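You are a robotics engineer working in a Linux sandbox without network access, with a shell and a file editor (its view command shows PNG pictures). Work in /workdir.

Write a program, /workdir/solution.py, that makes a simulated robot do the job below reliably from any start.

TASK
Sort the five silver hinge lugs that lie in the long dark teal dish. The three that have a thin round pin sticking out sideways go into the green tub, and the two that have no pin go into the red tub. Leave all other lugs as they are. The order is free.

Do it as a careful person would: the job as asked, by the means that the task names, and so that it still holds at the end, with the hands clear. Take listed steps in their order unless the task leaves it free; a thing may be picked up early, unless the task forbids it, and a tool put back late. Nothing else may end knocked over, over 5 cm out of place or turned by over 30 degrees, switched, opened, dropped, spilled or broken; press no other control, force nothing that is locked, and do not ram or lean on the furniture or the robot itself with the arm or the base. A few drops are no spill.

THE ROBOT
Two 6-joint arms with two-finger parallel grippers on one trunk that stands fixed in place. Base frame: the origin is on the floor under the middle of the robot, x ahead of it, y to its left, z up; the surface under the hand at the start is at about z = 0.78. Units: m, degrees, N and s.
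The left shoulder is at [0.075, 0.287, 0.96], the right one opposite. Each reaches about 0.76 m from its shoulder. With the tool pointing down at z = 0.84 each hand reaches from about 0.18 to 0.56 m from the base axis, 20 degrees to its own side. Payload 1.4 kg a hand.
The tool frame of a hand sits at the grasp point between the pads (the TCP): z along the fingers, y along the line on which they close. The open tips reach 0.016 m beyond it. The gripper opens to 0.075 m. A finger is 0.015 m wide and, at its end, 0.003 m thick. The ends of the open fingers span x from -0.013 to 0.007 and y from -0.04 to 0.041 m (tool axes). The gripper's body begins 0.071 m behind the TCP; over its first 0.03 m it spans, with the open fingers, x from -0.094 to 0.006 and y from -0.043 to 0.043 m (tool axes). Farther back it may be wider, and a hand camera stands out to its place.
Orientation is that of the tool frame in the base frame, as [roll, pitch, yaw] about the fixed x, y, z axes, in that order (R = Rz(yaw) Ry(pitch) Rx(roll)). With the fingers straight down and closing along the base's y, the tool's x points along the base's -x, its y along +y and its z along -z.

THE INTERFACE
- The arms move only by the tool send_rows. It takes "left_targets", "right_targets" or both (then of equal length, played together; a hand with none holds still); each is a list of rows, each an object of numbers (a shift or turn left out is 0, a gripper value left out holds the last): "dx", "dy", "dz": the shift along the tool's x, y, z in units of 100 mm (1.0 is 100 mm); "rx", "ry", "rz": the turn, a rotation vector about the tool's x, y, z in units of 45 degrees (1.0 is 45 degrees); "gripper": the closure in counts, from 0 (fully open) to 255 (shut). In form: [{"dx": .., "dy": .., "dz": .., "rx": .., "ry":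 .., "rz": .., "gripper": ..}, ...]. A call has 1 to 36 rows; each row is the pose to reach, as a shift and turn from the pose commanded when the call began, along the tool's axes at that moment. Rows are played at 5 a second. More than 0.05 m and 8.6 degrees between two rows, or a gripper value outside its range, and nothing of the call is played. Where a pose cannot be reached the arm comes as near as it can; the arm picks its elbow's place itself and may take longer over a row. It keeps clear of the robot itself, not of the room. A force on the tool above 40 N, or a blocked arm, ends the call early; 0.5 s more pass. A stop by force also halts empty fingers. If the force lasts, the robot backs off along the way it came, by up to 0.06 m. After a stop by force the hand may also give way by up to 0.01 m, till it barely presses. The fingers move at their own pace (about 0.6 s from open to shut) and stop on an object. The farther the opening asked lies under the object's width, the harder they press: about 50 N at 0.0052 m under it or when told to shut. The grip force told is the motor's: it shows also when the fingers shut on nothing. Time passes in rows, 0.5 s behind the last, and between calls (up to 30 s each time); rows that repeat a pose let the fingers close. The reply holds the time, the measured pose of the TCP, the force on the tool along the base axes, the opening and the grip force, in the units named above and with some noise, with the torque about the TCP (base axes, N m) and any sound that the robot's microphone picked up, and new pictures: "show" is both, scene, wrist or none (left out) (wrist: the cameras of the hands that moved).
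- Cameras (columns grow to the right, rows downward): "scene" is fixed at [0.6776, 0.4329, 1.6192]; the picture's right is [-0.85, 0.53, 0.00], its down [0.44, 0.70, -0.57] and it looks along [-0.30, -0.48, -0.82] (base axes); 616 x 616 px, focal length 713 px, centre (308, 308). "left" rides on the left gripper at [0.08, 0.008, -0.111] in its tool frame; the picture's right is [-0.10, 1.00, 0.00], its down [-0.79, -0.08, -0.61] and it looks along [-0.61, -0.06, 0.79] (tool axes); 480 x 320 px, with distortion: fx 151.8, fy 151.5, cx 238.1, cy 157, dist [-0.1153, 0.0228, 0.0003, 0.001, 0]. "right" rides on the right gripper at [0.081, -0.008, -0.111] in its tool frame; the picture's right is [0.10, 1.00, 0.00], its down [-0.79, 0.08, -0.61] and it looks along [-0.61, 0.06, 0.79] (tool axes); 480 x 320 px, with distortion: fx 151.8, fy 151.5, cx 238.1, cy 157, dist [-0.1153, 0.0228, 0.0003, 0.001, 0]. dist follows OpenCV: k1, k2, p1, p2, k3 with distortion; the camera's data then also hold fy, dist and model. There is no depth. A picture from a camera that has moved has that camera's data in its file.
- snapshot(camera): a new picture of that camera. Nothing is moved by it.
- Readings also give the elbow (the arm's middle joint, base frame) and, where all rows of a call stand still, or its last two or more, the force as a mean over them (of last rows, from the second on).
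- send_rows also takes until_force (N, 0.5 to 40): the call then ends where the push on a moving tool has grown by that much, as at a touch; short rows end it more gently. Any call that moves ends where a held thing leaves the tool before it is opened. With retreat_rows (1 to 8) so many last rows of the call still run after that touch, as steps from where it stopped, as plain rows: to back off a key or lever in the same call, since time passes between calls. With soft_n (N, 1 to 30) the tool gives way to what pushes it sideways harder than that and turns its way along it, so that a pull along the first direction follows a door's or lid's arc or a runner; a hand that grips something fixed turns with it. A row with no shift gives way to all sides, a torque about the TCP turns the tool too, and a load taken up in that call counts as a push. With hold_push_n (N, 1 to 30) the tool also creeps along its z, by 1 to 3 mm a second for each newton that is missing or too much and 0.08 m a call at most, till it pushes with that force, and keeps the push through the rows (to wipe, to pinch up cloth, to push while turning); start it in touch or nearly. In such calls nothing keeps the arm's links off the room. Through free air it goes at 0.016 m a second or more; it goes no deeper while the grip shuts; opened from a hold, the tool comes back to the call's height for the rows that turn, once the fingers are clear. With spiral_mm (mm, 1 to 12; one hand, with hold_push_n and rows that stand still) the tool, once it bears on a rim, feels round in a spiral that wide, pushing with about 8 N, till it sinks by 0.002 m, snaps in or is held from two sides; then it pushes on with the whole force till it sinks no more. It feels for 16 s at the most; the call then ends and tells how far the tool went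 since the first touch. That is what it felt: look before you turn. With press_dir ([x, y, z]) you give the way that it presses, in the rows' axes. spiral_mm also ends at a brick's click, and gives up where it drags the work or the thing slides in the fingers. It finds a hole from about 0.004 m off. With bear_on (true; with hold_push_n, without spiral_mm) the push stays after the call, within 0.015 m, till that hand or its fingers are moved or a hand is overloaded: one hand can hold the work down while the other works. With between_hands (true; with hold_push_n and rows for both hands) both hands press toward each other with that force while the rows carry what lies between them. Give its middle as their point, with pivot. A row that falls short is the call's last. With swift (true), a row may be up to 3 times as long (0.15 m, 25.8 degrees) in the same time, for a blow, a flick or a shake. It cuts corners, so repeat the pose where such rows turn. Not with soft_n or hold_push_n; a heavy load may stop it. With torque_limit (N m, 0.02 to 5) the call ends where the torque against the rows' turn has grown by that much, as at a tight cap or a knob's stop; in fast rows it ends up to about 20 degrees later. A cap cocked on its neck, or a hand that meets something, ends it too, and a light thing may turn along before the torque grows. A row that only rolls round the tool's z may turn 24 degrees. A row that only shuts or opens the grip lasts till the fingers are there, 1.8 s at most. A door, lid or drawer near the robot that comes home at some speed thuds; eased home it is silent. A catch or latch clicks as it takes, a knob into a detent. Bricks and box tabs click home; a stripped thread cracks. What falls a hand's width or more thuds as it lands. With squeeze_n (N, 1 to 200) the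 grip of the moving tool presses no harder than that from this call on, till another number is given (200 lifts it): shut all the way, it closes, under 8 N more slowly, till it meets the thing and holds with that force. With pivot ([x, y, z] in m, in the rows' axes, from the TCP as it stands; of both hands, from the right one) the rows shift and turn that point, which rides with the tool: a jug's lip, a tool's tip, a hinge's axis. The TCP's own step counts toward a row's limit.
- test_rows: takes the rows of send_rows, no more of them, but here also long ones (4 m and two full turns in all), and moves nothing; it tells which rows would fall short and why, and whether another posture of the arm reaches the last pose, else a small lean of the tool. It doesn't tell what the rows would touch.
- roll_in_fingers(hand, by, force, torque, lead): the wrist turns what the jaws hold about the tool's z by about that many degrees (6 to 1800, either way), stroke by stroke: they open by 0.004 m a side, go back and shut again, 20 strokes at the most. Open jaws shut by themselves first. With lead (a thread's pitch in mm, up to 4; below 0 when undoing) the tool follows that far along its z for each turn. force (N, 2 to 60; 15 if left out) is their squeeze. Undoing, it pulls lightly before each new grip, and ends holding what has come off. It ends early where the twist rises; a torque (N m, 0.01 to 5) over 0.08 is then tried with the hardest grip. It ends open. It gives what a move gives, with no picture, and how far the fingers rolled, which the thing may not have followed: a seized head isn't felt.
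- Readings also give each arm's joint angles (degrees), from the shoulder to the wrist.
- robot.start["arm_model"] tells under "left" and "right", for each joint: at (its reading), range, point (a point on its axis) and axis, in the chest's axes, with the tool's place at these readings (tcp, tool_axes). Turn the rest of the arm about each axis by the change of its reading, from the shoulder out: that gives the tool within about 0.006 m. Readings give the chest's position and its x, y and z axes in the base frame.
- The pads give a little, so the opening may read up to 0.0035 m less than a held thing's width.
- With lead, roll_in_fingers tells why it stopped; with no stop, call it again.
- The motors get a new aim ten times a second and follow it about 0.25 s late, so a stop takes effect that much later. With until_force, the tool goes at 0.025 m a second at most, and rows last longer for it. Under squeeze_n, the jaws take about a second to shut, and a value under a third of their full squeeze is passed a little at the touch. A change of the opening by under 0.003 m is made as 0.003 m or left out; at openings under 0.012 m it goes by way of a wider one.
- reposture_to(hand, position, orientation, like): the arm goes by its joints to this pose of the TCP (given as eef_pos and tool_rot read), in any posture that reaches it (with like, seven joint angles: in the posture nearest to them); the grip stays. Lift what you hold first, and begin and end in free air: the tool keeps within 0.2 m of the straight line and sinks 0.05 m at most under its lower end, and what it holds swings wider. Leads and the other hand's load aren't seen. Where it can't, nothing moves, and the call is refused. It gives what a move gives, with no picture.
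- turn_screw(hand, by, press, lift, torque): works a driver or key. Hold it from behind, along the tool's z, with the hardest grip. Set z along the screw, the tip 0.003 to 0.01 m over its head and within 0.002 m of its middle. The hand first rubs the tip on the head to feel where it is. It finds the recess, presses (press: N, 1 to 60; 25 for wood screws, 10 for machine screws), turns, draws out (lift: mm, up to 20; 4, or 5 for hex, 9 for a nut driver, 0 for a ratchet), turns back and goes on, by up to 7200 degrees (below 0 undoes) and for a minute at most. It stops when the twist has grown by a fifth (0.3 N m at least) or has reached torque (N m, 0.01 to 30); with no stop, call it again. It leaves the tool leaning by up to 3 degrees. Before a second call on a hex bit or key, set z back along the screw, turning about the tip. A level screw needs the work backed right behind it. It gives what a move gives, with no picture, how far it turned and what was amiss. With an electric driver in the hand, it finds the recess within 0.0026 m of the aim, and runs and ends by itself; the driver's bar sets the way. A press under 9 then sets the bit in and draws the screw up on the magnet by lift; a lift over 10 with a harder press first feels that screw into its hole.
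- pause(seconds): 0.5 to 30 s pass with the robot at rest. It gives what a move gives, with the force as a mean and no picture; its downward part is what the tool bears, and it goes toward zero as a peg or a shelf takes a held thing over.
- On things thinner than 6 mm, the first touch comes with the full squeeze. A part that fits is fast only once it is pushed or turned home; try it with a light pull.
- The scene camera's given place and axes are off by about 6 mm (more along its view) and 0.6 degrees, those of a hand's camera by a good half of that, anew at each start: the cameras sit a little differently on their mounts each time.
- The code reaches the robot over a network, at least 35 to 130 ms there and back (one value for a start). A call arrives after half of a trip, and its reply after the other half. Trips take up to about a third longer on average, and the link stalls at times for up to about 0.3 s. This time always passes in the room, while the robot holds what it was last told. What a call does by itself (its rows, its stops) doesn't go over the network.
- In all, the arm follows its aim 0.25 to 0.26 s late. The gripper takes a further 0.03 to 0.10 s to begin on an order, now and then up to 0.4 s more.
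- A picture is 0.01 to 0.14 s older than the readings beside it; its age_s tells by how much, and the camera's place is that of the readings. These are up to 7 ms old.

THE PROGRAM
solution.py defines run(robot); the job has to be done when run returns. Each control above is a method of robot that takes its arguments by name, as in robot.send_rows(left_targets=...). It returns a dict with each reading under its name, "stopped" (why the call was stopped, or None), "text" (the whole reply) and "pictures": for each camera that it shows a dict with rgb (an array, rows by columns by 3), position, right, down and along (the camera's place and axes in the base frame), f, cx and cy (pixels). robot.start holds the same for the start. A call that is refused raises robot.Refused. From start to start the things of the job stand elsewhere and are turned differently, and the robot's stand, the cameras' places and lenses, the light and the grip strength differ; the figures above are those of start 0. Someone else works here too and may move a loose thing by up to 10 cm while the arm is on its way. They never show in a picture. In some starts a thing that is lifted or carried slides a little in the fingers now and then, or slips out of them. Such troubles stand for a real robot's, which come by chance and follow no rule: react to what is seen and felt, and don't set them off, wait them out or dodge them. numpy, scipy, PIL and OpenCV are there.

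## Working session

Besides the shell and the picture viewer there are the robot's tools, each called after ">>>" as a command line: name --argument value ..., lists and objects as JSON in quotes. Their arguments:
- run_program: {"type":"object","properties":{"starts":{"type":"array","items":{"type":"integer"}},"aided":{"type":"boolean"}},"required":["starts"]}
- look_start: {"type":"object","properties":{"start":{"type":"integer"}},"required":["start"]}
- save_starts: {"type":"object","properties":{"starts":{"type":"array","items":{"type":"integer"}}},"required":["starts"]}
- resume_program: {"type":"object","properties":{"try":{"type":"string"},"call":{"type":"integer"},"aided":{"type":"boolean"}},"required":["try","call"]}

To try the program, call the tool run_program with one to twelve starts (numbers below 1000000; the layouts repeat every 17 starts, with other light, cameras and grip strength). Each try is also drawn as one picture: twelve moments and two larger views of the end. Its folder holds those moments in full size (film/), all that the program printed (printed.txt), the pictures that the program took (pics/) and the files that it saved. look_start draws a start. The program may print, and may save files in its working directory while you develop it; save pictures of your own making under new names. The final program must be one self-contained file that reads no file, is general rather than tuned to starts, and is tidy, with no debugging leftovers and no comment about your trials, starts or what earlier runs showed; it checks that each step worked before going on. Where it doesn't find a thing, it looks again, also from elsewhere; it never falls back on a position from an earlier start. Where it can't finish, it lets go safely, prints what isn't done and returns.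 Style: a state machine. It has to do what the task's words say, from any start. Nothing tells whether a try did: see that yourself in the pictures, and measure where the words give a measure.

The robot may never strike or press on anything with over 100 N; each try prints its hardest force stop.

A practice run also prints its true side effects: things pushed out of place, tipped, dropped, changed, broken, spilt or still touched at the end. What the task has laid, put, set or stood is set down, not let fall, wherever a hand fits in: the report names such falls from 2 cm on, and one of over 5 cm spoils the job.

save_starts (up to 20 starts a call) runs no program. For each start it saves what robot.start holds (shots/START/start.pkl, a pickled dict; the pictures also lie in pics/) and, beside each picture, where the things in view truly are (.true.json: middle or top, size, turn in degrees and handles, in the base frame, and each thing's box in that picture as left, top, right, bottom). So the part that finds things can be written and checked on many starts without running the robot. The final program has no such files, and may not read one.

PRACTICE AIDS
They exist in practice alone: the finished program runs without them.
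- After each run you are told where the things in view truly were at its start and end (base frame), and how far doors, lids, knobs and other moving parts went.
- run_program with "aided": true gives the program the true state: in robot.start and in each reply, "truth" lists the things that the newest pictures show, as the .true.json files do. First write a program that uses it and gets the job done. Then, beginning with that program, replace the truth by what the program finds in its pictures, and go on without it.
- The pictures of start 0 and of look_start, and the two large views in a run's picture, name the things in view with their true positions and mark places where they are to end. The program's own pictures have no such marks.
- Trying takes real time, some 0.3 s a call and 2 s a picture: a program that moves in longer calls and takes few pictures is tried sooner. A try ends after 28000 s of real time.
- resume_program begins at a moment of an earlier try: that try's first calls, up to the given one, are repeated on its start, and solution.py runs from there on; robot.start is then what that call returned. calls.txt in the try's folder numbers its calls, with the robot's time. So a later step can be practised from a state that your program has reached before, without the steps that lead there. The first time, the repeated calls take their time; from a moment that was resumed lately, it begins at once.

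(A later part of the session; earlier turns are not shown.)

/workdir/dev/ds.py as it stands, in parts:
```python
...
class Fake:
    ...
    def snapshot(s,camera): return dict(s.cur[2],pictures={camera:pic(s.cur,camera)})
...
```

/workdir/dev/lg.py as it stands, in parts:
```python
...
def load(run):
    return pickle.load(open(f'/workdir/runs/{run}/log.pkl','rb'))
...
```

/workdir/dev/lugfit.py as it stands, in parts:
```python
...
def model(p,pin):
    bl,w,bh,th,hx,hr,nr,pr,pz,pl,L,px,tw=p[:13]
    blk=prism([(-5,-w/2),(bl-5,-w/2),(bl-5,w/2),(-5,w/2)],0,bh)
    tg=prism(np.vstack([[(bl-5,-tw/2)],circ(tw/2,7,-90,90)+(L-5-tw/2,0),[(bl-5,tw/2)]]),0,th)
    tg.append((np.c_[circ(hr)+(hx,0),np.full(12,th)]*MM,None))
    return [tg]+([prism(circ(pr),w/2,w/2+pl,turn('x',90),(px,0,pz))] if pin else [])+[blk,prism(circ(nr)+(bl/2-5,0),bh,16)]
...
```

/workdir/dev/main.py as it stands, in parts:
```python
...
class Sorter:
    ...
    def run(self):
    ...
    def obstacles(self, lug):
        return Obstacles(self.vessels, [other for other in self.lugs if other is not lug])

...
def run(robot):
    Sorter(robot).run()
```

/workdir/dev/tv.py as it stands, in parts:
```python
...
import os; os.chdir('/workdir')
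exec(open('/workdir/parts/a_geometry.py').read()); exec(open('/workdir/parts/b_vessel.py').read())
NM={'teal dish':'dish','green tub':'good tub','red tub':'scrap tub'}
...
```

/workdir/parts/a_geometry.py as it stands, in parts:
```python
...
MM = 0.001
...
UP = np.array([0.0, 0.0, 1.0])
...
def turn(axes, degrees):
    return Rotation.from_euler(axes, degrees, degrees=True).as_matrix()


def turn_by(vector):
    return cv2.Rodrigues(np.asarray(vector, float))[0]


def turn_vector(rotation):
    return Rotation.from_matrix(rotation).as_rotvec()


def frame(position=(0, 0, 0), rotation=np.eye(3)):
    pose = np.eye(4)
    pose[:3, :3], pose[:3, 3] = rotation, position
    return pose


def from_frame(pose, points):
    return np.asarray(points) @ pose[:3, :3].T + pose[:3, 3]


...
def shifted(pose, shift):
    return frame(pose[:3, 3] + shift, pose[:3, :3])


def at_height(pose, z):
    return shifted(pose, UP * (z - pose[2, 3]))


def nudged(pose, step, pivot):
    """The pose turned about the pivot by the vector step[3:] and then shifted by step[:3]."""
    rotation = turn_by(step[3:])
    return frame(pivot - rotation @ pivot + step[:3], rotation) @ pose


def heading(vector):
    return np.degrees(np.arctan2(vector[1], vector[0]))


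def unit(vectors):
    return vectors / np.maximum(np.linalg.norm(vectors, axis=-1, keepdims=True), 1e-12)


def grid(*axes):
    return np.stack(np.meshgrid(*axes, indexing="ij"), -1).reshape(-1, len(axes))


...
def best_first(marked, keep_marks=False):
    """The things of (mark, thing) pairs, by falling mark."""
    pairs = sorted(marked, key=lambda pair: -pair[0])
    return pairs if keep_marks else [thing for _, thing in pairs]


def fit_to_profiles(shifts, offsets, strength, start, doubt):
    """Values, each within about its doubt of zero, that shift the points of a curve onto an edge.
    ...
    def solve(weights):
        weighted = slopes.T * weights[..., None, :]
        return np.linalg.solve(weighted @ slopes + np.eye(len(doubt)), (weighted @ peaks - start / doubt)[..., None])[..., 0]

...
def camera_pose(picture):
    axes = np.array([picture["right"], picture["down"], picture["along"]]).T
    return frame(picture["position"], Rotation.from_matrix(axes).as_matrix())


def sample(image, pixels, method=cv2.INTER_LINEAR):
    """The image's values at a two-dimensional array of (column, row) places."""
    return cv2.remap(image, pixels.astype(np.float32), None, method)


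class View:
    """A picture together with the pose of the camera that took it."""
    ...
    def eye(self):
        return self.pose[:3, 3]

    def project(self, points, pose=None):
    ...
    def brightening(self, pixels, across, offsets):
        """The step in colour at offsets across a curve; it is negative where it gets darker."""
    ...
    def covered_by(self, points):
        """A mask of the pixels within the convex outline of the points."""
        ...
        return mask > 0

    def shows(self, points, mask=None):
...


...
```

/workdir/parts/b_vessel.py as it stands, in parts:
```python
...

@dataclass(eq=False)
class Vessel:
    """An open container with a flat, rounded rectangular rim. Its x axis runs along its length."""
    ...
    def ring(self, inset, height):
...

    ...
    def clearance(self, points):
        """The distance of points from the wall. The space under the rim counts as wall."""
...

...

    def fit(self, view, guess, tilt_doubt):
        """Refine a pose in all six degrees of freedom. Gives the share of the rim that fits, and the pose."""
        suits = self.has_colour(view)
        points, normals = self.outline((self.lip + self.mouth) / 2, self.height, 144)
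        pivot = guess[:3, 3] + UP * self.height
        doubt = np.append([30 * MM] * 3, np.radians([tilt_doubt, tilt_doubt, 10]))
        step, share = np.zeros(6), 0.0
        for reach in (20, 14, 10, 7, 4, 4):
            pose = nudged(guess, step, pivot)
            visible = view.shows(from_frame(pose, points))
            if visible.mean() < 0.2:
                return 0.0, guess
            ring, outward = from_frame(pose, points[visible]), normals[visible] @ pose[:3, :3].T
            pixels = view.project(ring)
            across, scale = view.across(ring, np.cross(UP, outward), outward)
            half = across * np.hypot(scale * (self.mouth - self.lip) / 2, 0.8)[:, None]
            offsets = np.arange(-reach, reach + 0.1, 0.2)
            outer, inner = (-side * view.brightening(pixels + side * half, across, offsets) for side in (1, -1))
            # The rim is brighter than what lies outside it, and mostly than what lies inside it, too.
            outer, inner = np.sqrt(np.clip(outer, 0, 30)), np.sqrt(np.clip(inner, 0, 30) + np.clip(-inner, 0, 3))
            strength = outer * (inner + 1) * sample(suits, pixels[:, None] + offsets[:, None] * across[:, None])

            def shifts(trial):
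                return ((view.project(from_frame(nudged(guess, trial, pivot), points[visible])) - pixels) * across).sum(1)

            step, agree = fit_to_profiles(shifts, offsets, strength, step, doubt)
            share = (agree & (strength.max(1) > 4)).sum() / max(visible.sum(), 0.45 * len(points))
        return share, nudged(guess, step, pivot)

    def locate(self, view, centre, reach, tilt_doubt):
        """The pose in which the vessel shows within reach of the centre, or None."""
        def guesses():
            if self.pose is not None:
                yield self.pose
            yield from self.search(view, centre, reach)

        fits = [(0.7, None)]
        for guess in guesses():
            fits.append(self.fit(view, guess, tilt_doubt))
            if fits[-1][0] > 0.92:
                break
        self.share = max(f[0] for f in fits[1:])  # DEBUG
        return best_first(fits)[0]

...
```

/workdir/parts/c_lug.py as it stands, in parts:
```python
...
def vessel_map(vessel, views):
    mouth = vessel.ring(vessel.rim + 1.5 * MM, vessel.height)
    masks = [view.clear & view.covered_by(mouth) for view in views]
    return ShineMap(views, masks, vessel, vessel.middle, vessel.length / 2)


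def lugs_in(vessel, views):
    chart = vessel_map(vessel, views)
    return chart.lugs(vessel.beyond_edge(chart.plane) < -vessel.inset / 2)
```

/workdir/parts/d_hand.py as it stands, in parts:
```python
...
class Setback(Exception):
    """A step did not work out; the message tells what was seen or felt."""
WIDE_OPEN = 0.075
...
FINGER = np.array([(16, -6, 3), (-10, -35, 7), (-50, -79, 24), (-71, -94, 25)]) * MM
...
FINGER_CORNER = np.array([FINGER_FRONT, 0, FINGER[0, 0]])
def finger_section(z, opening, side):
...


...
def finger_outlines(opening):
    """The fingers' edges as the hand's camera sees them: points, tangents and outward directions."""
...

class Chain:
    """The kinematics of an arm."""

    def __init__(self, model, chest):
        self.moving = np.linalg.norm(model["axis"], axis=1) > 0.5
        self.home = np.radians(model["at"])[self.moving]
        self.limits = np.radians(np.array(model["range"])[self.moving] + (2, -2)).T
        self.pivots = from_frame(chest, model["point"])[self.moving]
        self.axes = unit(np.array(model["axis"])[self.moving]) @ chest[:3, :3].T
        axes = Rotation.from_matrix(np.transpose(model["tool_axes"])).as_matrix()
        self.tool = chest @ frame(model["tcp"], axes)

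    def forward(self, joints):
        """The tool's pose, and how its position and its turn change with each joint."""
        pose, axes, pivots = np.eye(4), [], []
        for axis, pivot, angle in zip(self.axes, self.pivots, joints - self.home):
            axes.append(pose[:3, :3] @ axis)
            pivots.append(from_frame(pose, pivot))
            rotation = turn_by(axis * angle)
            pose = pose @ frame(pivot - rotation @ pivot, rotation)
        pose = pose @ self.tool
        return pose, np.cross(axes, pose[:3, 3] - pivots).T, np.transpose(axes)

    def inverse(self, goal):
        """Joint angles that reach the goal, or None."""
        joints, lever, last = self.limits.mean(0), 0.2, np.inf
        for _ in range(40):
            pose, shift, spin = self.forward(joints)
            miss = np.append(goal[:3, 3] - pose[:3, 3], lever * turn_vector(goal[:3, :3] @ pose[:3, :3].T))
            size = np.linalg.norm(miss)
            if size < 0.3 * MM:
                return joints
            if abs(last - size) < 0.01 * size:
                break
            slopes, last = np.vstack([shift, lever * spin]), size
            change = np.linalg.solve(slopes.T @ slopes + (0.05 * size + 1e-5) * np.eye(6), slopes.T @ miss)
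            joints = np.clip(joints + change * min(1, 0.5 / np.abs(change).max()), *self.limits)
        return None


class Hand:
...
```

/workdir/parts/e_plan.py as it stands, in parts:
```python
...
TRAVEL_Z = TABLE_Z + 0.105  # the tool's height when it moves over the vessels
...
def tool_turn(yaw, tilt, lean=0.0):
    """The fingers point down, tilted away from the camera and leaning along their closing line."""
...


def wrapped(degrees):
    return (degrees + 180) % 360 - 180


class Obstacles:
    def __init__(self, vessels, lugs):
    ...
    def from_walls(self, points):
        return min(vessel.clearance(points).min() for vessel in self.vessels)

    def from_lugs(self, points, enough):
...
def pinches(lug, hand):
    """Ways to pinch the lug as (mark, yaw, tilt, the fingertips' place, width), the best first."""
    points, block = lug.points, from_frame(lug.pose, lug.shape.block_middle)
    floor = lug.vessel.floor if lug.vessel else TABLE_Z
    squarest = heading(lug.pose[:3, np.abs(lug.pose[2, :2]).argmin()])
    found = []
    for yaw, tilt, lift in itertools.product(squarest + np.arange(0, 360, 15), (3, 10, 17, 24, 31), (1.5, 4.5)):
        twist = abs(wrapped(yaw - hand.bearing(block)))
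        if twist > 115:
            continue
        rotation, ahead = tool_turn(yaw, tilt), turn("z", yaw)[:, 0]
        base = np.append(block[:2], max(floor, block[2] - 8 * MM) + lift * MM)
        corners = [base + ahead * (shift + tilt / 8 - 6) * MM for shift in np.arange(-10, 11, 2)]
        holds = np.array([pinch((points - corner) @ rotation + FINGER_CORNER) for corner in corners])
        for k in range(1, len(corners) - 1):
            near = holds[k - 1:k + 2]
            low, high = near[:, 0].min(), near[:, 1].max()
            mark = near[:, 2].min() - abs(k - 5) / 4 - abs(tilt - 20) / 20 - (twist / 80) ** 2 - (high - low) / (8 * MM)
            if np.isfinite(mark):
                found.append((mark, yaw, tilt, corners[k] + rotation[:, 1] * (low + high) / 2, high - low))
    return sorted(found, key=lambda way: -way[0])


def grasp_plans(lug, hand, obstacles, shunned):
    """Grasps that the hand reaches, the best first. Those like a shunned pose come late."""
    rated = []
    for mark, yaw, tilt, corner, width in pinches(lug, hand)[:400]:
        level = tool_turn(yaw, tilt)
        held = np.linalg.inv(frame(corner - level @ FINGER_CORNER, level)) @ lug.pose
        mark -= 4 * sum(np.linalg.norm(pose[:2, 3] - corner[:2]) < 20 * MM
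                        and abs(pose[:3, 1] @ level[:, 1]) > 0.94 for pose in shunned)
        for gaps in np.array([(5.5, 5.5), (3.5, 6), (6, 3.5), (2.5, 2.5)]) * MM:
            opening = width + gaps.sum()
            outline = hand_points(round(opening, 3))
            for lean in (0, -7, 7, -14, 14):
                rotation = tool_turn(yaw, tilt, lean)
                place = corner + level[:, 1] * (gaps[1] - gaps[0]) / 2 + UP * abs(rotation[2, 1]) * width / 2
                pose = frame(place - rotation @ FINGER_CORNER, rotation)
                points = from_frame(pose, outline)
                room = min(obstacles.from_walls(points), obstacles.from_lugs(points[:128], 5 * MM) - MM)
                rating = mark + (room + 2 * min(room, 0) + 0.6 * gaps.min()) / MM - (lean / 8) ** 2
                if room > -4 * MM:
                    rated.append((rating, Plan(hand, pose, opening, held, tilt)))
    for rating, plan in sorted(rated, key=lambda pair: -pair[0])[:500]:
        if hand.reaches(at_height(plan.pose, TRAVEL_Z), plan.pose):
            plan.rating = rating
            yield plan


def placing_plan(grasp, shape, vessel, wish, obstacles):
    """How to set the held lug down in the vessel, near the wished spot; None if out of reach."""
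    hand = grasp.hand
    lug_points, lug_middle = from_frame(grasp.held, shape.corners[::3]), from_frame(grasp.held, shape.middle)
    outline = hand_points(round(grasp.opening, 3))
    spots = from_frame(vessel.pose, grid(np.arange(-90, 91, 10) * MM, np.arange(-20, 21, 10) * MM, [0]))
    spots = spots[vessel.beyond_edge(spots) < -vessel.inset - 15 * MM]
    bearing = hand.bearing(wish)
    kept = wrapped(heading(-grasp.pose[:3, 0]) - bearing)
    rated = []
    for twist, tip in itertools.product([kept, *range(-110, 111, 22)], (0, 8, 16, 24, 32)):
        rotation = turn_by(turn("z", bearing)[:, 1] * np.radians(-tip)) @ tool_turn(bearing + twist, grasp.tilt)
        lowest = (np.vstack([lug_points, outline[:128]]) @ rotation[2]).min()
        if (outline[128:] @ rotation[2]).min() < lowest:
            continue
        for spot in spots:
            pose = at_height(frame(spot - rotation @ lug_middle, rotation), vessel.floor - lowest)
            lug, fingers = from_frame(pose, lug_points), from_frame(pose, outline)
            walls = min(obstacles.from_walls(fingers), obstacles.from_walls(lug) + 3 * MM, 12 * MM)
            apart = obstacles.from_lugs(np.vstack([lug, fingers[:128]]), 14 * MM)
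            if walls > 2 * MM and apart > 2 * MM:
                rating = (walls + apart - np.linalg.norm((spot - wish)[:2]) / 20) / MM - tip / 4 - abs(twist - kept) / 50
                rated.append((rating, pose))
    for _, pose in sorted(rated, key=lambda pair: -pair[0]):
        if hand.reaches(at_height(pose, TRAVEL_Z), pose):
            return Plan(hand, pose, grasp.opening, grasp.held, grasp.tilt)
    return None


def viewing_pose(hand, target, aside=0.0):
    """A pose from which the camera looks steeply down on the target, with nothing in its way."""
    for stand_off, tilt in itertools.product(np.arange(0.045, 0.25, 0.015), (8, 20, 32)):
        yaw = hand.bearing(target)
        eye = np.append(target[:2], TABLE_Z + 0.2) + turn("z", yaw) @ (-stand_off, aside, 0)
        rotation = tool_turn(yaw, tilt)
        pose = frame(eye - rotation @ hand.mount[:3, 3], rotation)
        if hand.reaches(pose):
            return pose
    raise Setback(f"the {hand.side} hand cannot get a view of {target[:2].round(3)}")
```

```bash
cd /workdir && python3 - <<'EOF'
p='parts/a_geometry.py'; s=open(p).read()
s=s.replace('''def nudged(pose, step, pivot):
    """The pose turned about the pivot by the vector step[3:] and then shifted by step[:3]."""
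    rotation = turn_by(step[3:])
    return frame(pivot - rotation @ pivot + step[:3], rotation) @ pose
''','''def nudged(pose, step, pivot=None):
    """The pose turned by the vector step[3:], about itself or a pivot, and then shifted by step[:3]."""
    rotation, pivot = turn_by(step[3:]), pose[:3, 3] if pivot is None else pivot
    return frame(pivot - rotation @ pivot + step[:3], rotation) @ pose


def step_between(start, end):
    return np.append(end[:3, 3] - start[:3, 3], turn_vector(end[:3, :3] @ start[:3, :3].T))
''')
open(p,'w').write(s)

p='parts/b_vessel.py'; s=open(p).read()
s=s.replace('def fit(self, view, guess, tilt_doubt):','def fit(self, view, guess, doubt):').replace('''        doubt = np.append([30 * MM] * 3, np.radians([tilt_doubt, tilt_doubt, 10]))
''','').replace('reach, tilt_doubt):','reach, doubt):').replace('guess, tilt_doubt))','guess, doubt))').replace('fits = [(0.7, None)]','fits = [(LEAST_RIM_SHARE, None)]')
s=s.replace('''@dataclass(eq=False)
class Vessel:''','''# How far a vessel may show from where it is expected, as a shift and a turn in radians:
DOUBT_IN_SCENE = np.array([0.03, 0.03, 0.03, 0.01, 0.01, 0.17])
DOUBT_ON_ARRIVAL = np.array([0.03, 0.03, 0.02, 0.06, 0.06, 0.17])
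DOUBT_ON_THE_SPOT = np.array([0.004, 0.004, 0.004, 0.015, 0.015, 0.02])
LEAST_RIM_SHARE = 0.65


@dataclass(eq=False)
class Vessel:''')
open(p,'w').write(s)

p='parts/c_lug.py'; s=open(p).read()
s=s.replace('vessel.rim + 1.5 * MM','vessel.mouth + MM').replace('-vessel.inset / 2','-vessel.foot / 2')
open(p,'w').write(s)

p='parts/d_hand.py'; s=open(p).read()
a=s.index('class Chain:')
s=s[:a]+'''class Chain:
    """The kinematics of an arm."""
    elbow = 2
    waist_shoulder_wrist = [0, 1, 3]

    def __init__(self, model, chest):
        self.moving = np.linalg.norm(model["axis"], axis=1) > 0.5
        self.home = np.radians(model["at"])[self.moving]
        self.limits = np.radians(np.array(model["range"])[self.moving] + (2, -2)).T
        self.pivots = from_frame(chest, model["point"])[self.moving]
        self.axes = unit(np.array(model["axis"])[self.moving]) @ chest[:3, :3].T
        axes = Rotation.from_matrix(np.transpose(model["tool_axes"])).as_matrix()
        self.tool = chest @ frame(model["tcp"], axes)

    def forward(self, joints):
        """The tool's pose, and the step that it makes for each radian of each joint."""
        pose, axes, pivots = np.eye(4), [], []
        for axis, pivot, angle in zip(self.axes, self.pivots, joints - self.home):
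            axes.append(pose[:3, :3] @ axis)
            pivots.append(from_frame(pose, pivot))
            rotation = turn_by(axis * angle)
            pose = pose @ frame(pivot - rotation @ pivot, rotation)
        pose = pose @ self.tool
        return pose, np.hstack([np.cross(axes, pose[:3, 3] - pivots), axes])

    def inverse(self, goal, least_bend):
        """Joint angles that reach the goal with the elbow bent by that many degrees, or None."""
        joints, last = self.limits.mean(0), np.inf
        weights = np.repeat([1, 0.2], 3)
        for _ in range(40):
            pose, steps = self.forward(joints)
            miss, slopes = step_between(pose, goal) * weights, steps * weights
            size = np.linalg.norm(miss)
            if size < 0.3 * MM:
                return joints
            if abs(last - size) < 0.01 * size:
                break
            change = np.linalg.solve(slopes @ slopes.T + (0.05 * size + 1e-5) * np.eye(6), slopes @ miss)
            joints, last = np.clip(joints + change * min(1, 0.5 / np.abs(change).max()), *self.limits), size
            joints[self.elbow] = max(joints[self.elbow], np.radians(least_bend))
        return None


class Hand:
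    """An arm with its gripper and camera. Its poses are true ones, as far as pictures have told."""
    # A nearly straight arm takes its own friction for a great force, so the elbow is kept bent.
    planned_bend, least_bend = 38, 18

    def __init__(self, robot, side):
        self.robot, self.side, self.reply = robot, side, robot.start
        chest = frame(robot.start["chest position"], np.transpose(robot.start["chest axes"]))
        self.chain = Chain(robot.start["arm_model"][side], chest)
        self.shoulder = self.chain.pivots[0]
        self.commanded = self.reading
        self.error = np.zeros(6)  # the step from the read pose of the tool to the true one
        self.mount = np.linalg.inv(self.reading) @ camera_pose(robot.start["pictures"][side])
        self.calibrated = False
        self.first_view = self.view_of(robot.start)

    @property
    def reading(self):
        return frame(self.reply[f"{self.side}_eef_pos"], turn("xyz", self.reply[f"{self.side}_tool_rot"]))

    @property
    def pose(self):
        return nudged(self.reading, self.error)

    @property
    def joints(self):
        return np.radians(self.reply[f"{self.side}_joint angles"])[self.chain.moving]

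    @property
    def opening(self):
        return self.reply[f"{self.side}_width"]

    @property
    def holds(self):
        return 1.2 * MM < self.opening < 32 * MM and self.reply[f"{self.side}_finger_force"] > 5

    def bearing(self, point):
        return heading(point - self.shoulder)

    def reaches(self, *poses):
        return all(self.chain.inverse(nudged(pose, -self.error), self.planned_bend) is not None for pose in poses)

    def joints_at(self, reading):
        joints = self.chain.inverse(reading, self.least_bend)
        if joints is None:
            raise Setback(f"the {self.side} hand cannot reach {reading[:3, 3].round(3)}")
        return joints

    def play(self, poses, opening=None):
        """Command a series of poses, as the motors count them."""
        for first in range(0, len(poses), 36):
            batch, rows = poses[first:first + 36], []
            for pose in batch:
                change = np.linalg.inv(self.commanded) @ pose
                values = np.append(change[:3, 3] / 0.1, np.degrees(turn_vector(change[:3, :3])) / 45)
                rows.append(dict(zip(("dx", "dy", "dz", "rx", "ry", "rz"), values.tolist())))
            if opening is not None:
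                rows[0]["gripper"] = float(np.clip(255 * (1 - opening / WIDE_OPEN), 0, 255))
            self.reply = self.robot.send_rows(**{f"{self.side}_targets": rows})
            self.commanded = self.reading if self.reply["stopped"] else batch[-1]
            if self.reply["stopped"]:
                raise Setback(self.reply["stopped"])

    def grip(self, opening):
        self.play([self.commanded], opening)

    def travel(self, goal, opening=None):
        """Go to the goal in a straight line, turning the way that the joints would, and settle."""
        start, end = self.commanded, nudged(goal, -self.error)
        first, last = self.joints, self.joints_at(end)
        shares = np.linspace(0, 1, 21)
        turns = Rotation.from_matrix([start[:3, :3]] + [
            self.chain.forward(first + s * (last - first))[0][:3, :3] for s in shares[1:]])
        if np.degrees((turns[0].inv() * turns).magnitude().max()) < 80:
            shares, turns = shares[[0, -1]], turns[[0, -1]]
        rate = np.degrees((turns[:-1].inv() * turns[1:]).magnitude() / np.diff(shares)).max()
        way = end[:3, 3] - start[:3, 3]
        count = int(max(np.linalg.norm(way) / (25 * MM), rate / 7.5)) + 1
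        path = Slerp(shares, turns)
        self.play([frame(start[:3, 3] + s * way, path(s).as_matrix())
                   for s in [*np.linspace(0, 1, count + 1)[1:], 1]], opening)

    def glide(self, step, stride):
        """Add a step to the commanded pose, which keeps up the lead that friction needs."""
        self.joints_at(nudged(self.commanded, step))
        count = int(max(np.linalg.norm(step[:3]) / stride, np.linalg.norm(step[3:]) / 0.1)) + 1
        self.play([nudged(self.commanded, step * k / count) for k in range(1, count + 1)])

    def glide_to(self, goal):
        self.glide(step_between(self.pose, goal), 12 * MM)

    def edge(self, way):
        """Shift the fingertips a little. With one joint to each direction, none that sticks throws them aside."""
        steps = self.chain.forward(self.joints)[1][self.chain.waist_shoulder_wrist]
        at_tips = steps[:, :3] + np.cross(steps[:, 3:], self.reading[:3, :3] @ FINGER_CORNER)
        self.glide(np.linalg.solve(at_tips.T, way) @ steps, 5 * MM)

    def miss(self, goal):
        """The way that is left from the fingertips to their place in the goal pose."""
        return from_frame(goal, FINGER_CORNER) - from_frame(self.pose, FINGER_CORNER)

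    def ease_down(self, goal, tolerance):
        """Work the fingertips down to a near goal, keeping them straight over it."""
        for height, tries in ((13 * MM, 6), (5 * MM, 2), (0, 3)):
            stage = shifted(goal, UP * height)
            for _ in range(tries):
                way = np.minimum(self.miss(stage), (np.inf, np.inf, 0))
                if np.linalg.norm(way[:2]) < tolerance and way[2] > -0.8 * MM - height / 3:
                    break
                self.edge(np.clip(way, -8 * MM, 8 * MM))

    def rise(self, z):
        """Go straight up till the tool is at least about that high."""
        for _ in range(2):
            if self.pose[2, 3] < z - 5 * MM:
                self.glide_to(raised(self, self.pose, z))

    def view_of(self, reply):
        view = View(reply["pictures"][self.side], self.mount)
        hidden = view.covered_by(grid([-0.094, 0.01], np.linspace(-0.065, 0.065, 5), [-0.062, -0.13]))
        for side, k in itertools.product((-1, 1), range(len(FINGER) - 1)):
            hidden |= view.covered_by(np.vstack([finger_section(z, self.opening, side) for z in FINGER[k:k + 2, 0]]))
        view.clear = ~ndimage.binary_dilation(hidden, iterations=2)
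        view.pose = self.pose @ self.mount
        return view

    def look(self):
        return self.view_of(self.robot.snapshot(camera=self.side))

    def correct(self, view, true, seen):
        """Set the poses of the view and the hand right, from the pose in which a known thing is seen."""
        view.pose = true @ np.linalg.inv(seen) @ view.pose
        self.error = step_between(self.reading, view.pose @ np.linalg.inv(self.mount))

    def calibrate(self):
        """Find how the camera sits on the hand from the outline of the open fingers."""
        view = self.look()
        view.pose = self.mount
        image = cv2.GaussianBlur(view.rgb, (0, 0), 0.7).max(2)
        points, tangents, outward = finger_outlines(self.opening)
        across, _ = view.across(points, tangents, outward)
        trials = grid(*[np.arange(-10, 11) * MM] * 3)
        pixels = view.project(points - trials[:, None])
        contrast = np.log((sample(image, pixels + across) + 12) / (sample(image, pixels - across) + 12))
        step = np.append(trials[np.clip(contrast, 0, 0.3).sum(1).argmax()], np.zeros(3))
        offsets = np.arange(-3, 3.01, 0.125)
        for _ in range(2):
            pixels = view.project(points, nudged(self.mount, step))
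            strength = np.maximum(view.brightening(pixels, across, offsets), 0)

            def shifts(trial):
                return ((view.project(points, nudged(self.mount, trial)) - pixels) * across).sum(1)

            step, agree = fit_to_profiles(shifts, offsets, strength, step, np.repeat([8 * MM, 0.008], 3))
        if agree.mean() > 0.7:
            self.mount, self.calibrated = nudged(self.mount, step), True


def raised(hand, pose, z):
    """The pose with the fingertips straight above. It tilts as it rises, which spares the arm's reach."""
    rise = z - pose[2, 3]
    axis = turn("z", hand.bearing(pose[:3, 3]))[:, 1]
    return nudged(pose, np.append(UP * rise, -axis * rise), from_frame(pose, FINGER_CORNER))


'''
open(p,'w').write(s)
EOF
python3 - <<'EOF'
import sys; sys.path.insert(0,'/workdir/dev')
from lg import *
L=load('006_start1'); print(L[142][2]['text'][600:]); print(L[143][2]['text'][600:])
import subprocess
for r in ['002_start0','003_start0']:
    print(subprocess.run(f"grep -h -i 'out of reach' /workdir/runs/{r}/printed.txt | head -3",shell=True,capture_output=True,text=True).stdout)
EOF
grep -v '^ *$' runs/006_start2/printed.txt | grep -v '^   align\|^   miss\|^\[' | cut -c1-200 | head -20
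```

```text
 hand out of reach, approached as far as the arm can: row 4 (row 4: the arm can't take that pose from this posture; short by 0.006 m and 1.0 degrees)
right joints allow a turn about the tool's z of: [100.0, 0.0]
chest position: [-0.0, -0.0001, 0.9598]
chest axes: [[1.0, 0.0, 0.0], [0.0, 1.0, 0.0], [0.0, 0.0, 1.0]]
1.5, 0.0, 28.7, 71.2, 94.4, 20.1]
right_elbow: [0.3159, -0.2149, 1.044]
right joints allow a turn about the tool's z of: [100.0, -140.0]
chest position: [-0.0, -0.0001, 0.9598]
chest axes: [[1.0, 0.0, 0.0], [0.0, 1.0, 0.0], [0.0, 0.0, 1.0]]
stops so far: 1, the hardest at 40 N
stopped in row 1 (right hand): the force on the tool passed its limit at 40 N (the readings are from after the stop); the commanded pose is now the measured one


calibrated True [ 0.0785  0.006  -0.1077]
   seen in teal dish P [-73.   0.   3.] 176 up[ 0.1 -0.   1. ] g136 m0.91 ; n [-27.  -0.   4.] 179 up[-0. -0.  1.] g81 m0.95
   seen in teal dish P [-29.  -0.   4.] 180 up[-0. -0.  1.] g106 m0.97 ; P [-73.  -0.   3.] 179 up[ 0. -0.  1.] g148 m0.94
   seen in teal dish n [-29.  -0.   4.] 179 up[ 0. -0.  1.] g114 m0.96 ; P [-73.   0.   4.] 180 up[-0. -0.  1.] g130 m0.93
calibrated True [ 0.0867 -0.0095 -0.1109]
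   seen in teal dish n [47. -0.  3.] 179 up[ 0.1 -0.1  1. ] g139 m0.94
MOVED
SET_DOWN: the red tub has been moved
MOVED
   seen in red tub 
   seen in teal dish n [47. -0.  3.] 177 up[ 0.1 -0.   1. ] g155 m0.95
SET_DOWN: the rim of the red tub does not show
   seen in red tub n [-21.  10.   5.] -54 up[ 0.1 -0.1  1. ] g144 m0.94 ; n [13. 33. 18.] 119 up[-0.5  0.2 -0.9] g32 m0.86
   seen in teal dish 
   seen in red tub n [-20.  11.   4.] -57 up[ 0.1 -0.1  1. ] g158 m0.94 ; n [16. 34.  9.] 116 up[ 1.  -0.   0.2] g38 m0.91
   seen in green tub P [-10.  14.   4.] -88 up[ 0. -0.  1.] g219 m0.96 ; P [14. -7.  4.] -114 up[ 0.1 -0.   1. ] g240 m0.96 ; P [-30.   4.   4.] -95 up[ 0.  -0.1  1. ] g224 m0.96
END setbacks 2 [(False, 'red tub'), (False, 'red tub'), (True, 'green tub'), (True, 'green tub'), (True, 'green tub')]
```

```bash
cd /workdir && python3 - <<'EOF'
p='parts/d_hand.py'; s=open(p).read()
s=s.replace('''            self.commanded = self.reading if self.reply["stopped"] else batch[-1]
            if self.reply["stopped"]:
                raise Setback(self.reply["stopped"])
''','''            self.commanded, stopped = batch[-1], self.reply["stopped"]
            if stopped or "out of reach" in self.reply["text"]:
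                self.reply = self.robot.pause(seconds=1)
                self.commanded = self.reading
            if stopped:
                raise Setback(stopped)
''')
s=s.replace('self.glide_to(raised(self, self.pose, z))','self.glide_to(self.above(self.pose, z))')
a=s.index('def raised(')
s=s[:a]
s=s.replace('''    def reaches(self, *poses):''','''    def above(self, pose, z):
        """The pose with the fingertips straight above. It tilts as it rises, which spares the arm's reach."""
        rise, axis = z - pose[2, 3], turn("z", self.bearing(pose[:3, 3]))[:, 1]
        return nudged(pose, rise * np.append(UP, -axis), from_frame(pose, FINGER_CORNER))

    def reaches(self, *poses):''')
open(p,'w').write(s)

p='parts/e_plan.py'; s=open(p).read()
s=s.replace('''def wrapped(degrees):
    return (degrees + 180) % 360 - 180


''','')
s=s.replace('''        return min(vessel.clearance(points).min() for vessel in self.vessels)
''','''        return np.min([vessel.clearance(points).min(-1) for vessel in self.vessels], 0)
''')
s=s.replace('- (twist / 80) ** 2 -','- (wrapped(yaw) / 60) ** 2 -')
s=s.replace('''        twist = abs(wrapped(yaw - hand.bearing(block)))
        if twist > 115:
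''','''        if abs(wrapped(yaw - hand.bearing(block))) > 115:
''')
s=s.replace('hand.reaches(at_height(plan.pose, TRAVEL_Z), plan.pose)','hand.reaches(hand.above(plan.pose, TRAVEL_Z), plan.pose)').replace('hand.reaches(at_height(pose, TRAVEL_Z), pose)','hand.reaches(hand.above(pose, TRAVEL_Z), pose)').replace('-vessel.inset - 15','-vessel.foot - 15')
s=s.replace('''    for _, pose in sorted(rated, key=lambda pair: -pair[0]):
        if hand.reaches(hand.above(pose, TRAVEL_Z), pose):
''','''    for pose in best_first(rated):
        if hand.reaches(hand.above(pose, TRAVEL_Z), pose):
''')
a=s.index('def viewing_pose')
s=s[:a]+'''def viewing_poses(hand, spots, vessel, obstacles):
    """Poses, well apart and the best first, from which the camera sees the spots and the vessel's rim."""
    view, target = hand.first_view, spots.mean(0)
    well_within = ndimage.binary_erosion(view.clear, iterations=5)
    well_within[:22] = False
    bearing, rim = hand.bearing(target), vessel.ring(vessel.lip, vessel.height)[::3]
    offsets = grid(np.arange(-0.22, 0.01, 0.02), np.arange(-0.08, 0.09, 0.04), (0.19, 0.22))
    rated = []
    for eye in target + offsets @ turn("z", bearing).T:
        rays = eye - spots
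        unhidden = obstacles.from_walls(spots[:, None] + rays[:, None] * np.linspace(0.02, 0.3, 30)[:, None]) > 0
        detail = unhidden * unit(rays)[:, 2] ** 2 / np.linalg.norm(rays, axis=1)
        for yaw, tilt in itertools.product((0, bearing / 2, bearing), (0, 10, 20, 30, 40)):
            rotation = tool_turn(yaw, tilt)
            pose = frame(eye - rotation @ hand.mount[:3, 3], rotation)
            if from_frame(pose, FINGER_CORNER)[2] > TRAVEL_Z - FINGER_CORNER[2]:
                view.pose = pose @ hand.mount
                mark = (detail * view.shows(spots, well_within)).mean() * view.shows(rim, well_within).mean()
                rated.append((mark, (eye, pose)))
    eyes = []
    for eye, pose in best_first(rated):
        if all(np.linalg.norm((eye - other)[:2]) > 0.06 for other in eyes) and hand.reaches(pose):
            eyes.append(eye)
            yield pose


'''
open(p,'w').write(s)
EOF
cat dev/tp.py
```

```text
import sys,pickle,time,types; sys.path.insert(0,'dev')
from main import *; from tr import truth
np.set_printoptions(suppress=True,precision=3,linewidth=200)
ang = lambda p: Rotation.from_matrix(p[:3, :3] @ FINGERS_DOWN).as_euler('yxz', degrees=True).round(0)+0
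def world(i):
    rb=types.SimpleNamespace(start=pickle.load(open(f'shots/{i}/start.pkl','rb')),Refused=KeyError); S=Sorter(rb); T=truth(i)
    for ves,nm in zip(S.vessels,('dish','good tub','scrap tub')):
        t=[t for t in T if nm in t['name']][0]; ves.pose=frame(np.r_[t['centre'][:2],.78],turn('z',t['yaw']))
    S.lugs=[Lug(SHAPES[k%2==0],S.dish.pose@frame((k*.042-.009,0,.004)),S.dish) for k in range(-2,3)]
    return S
if __name__=='__main__':
  for i in map(int,sys.argv[1:]):
    S=world(i)
    for l in S.lugs:
        t=time.time(); h=S.hands[not l.shape.pinned]; ob=S.obstacles(l); tub=S.tub_for(l); g=next(grasp_plans(l,h,ob,[]),None); t1=time.time()
        if g is None: print(i,l.pose[:3,3],'none'); continue
        p=placing_plan(g,l.shape,tub,tub.middle,ob)
        print(i,l.pose[:2,3],ang(g.pose),((from_frame(g.pose,FINGER_CORNER)-l.pose[:3,3])*1e3).round(1),round(g.opening,4),round(ob.from_walls(from_frame(g.pose,hand_points(g.opening)))*1e3,1),'->',p and (ang(p.pose),into_frame(tub.pose,p.pose[:3,3])),round(t1-t,1),round(time.time()-t1,1))
        if p: l.pose=p.pose@p.held; l.vessel=tub
```

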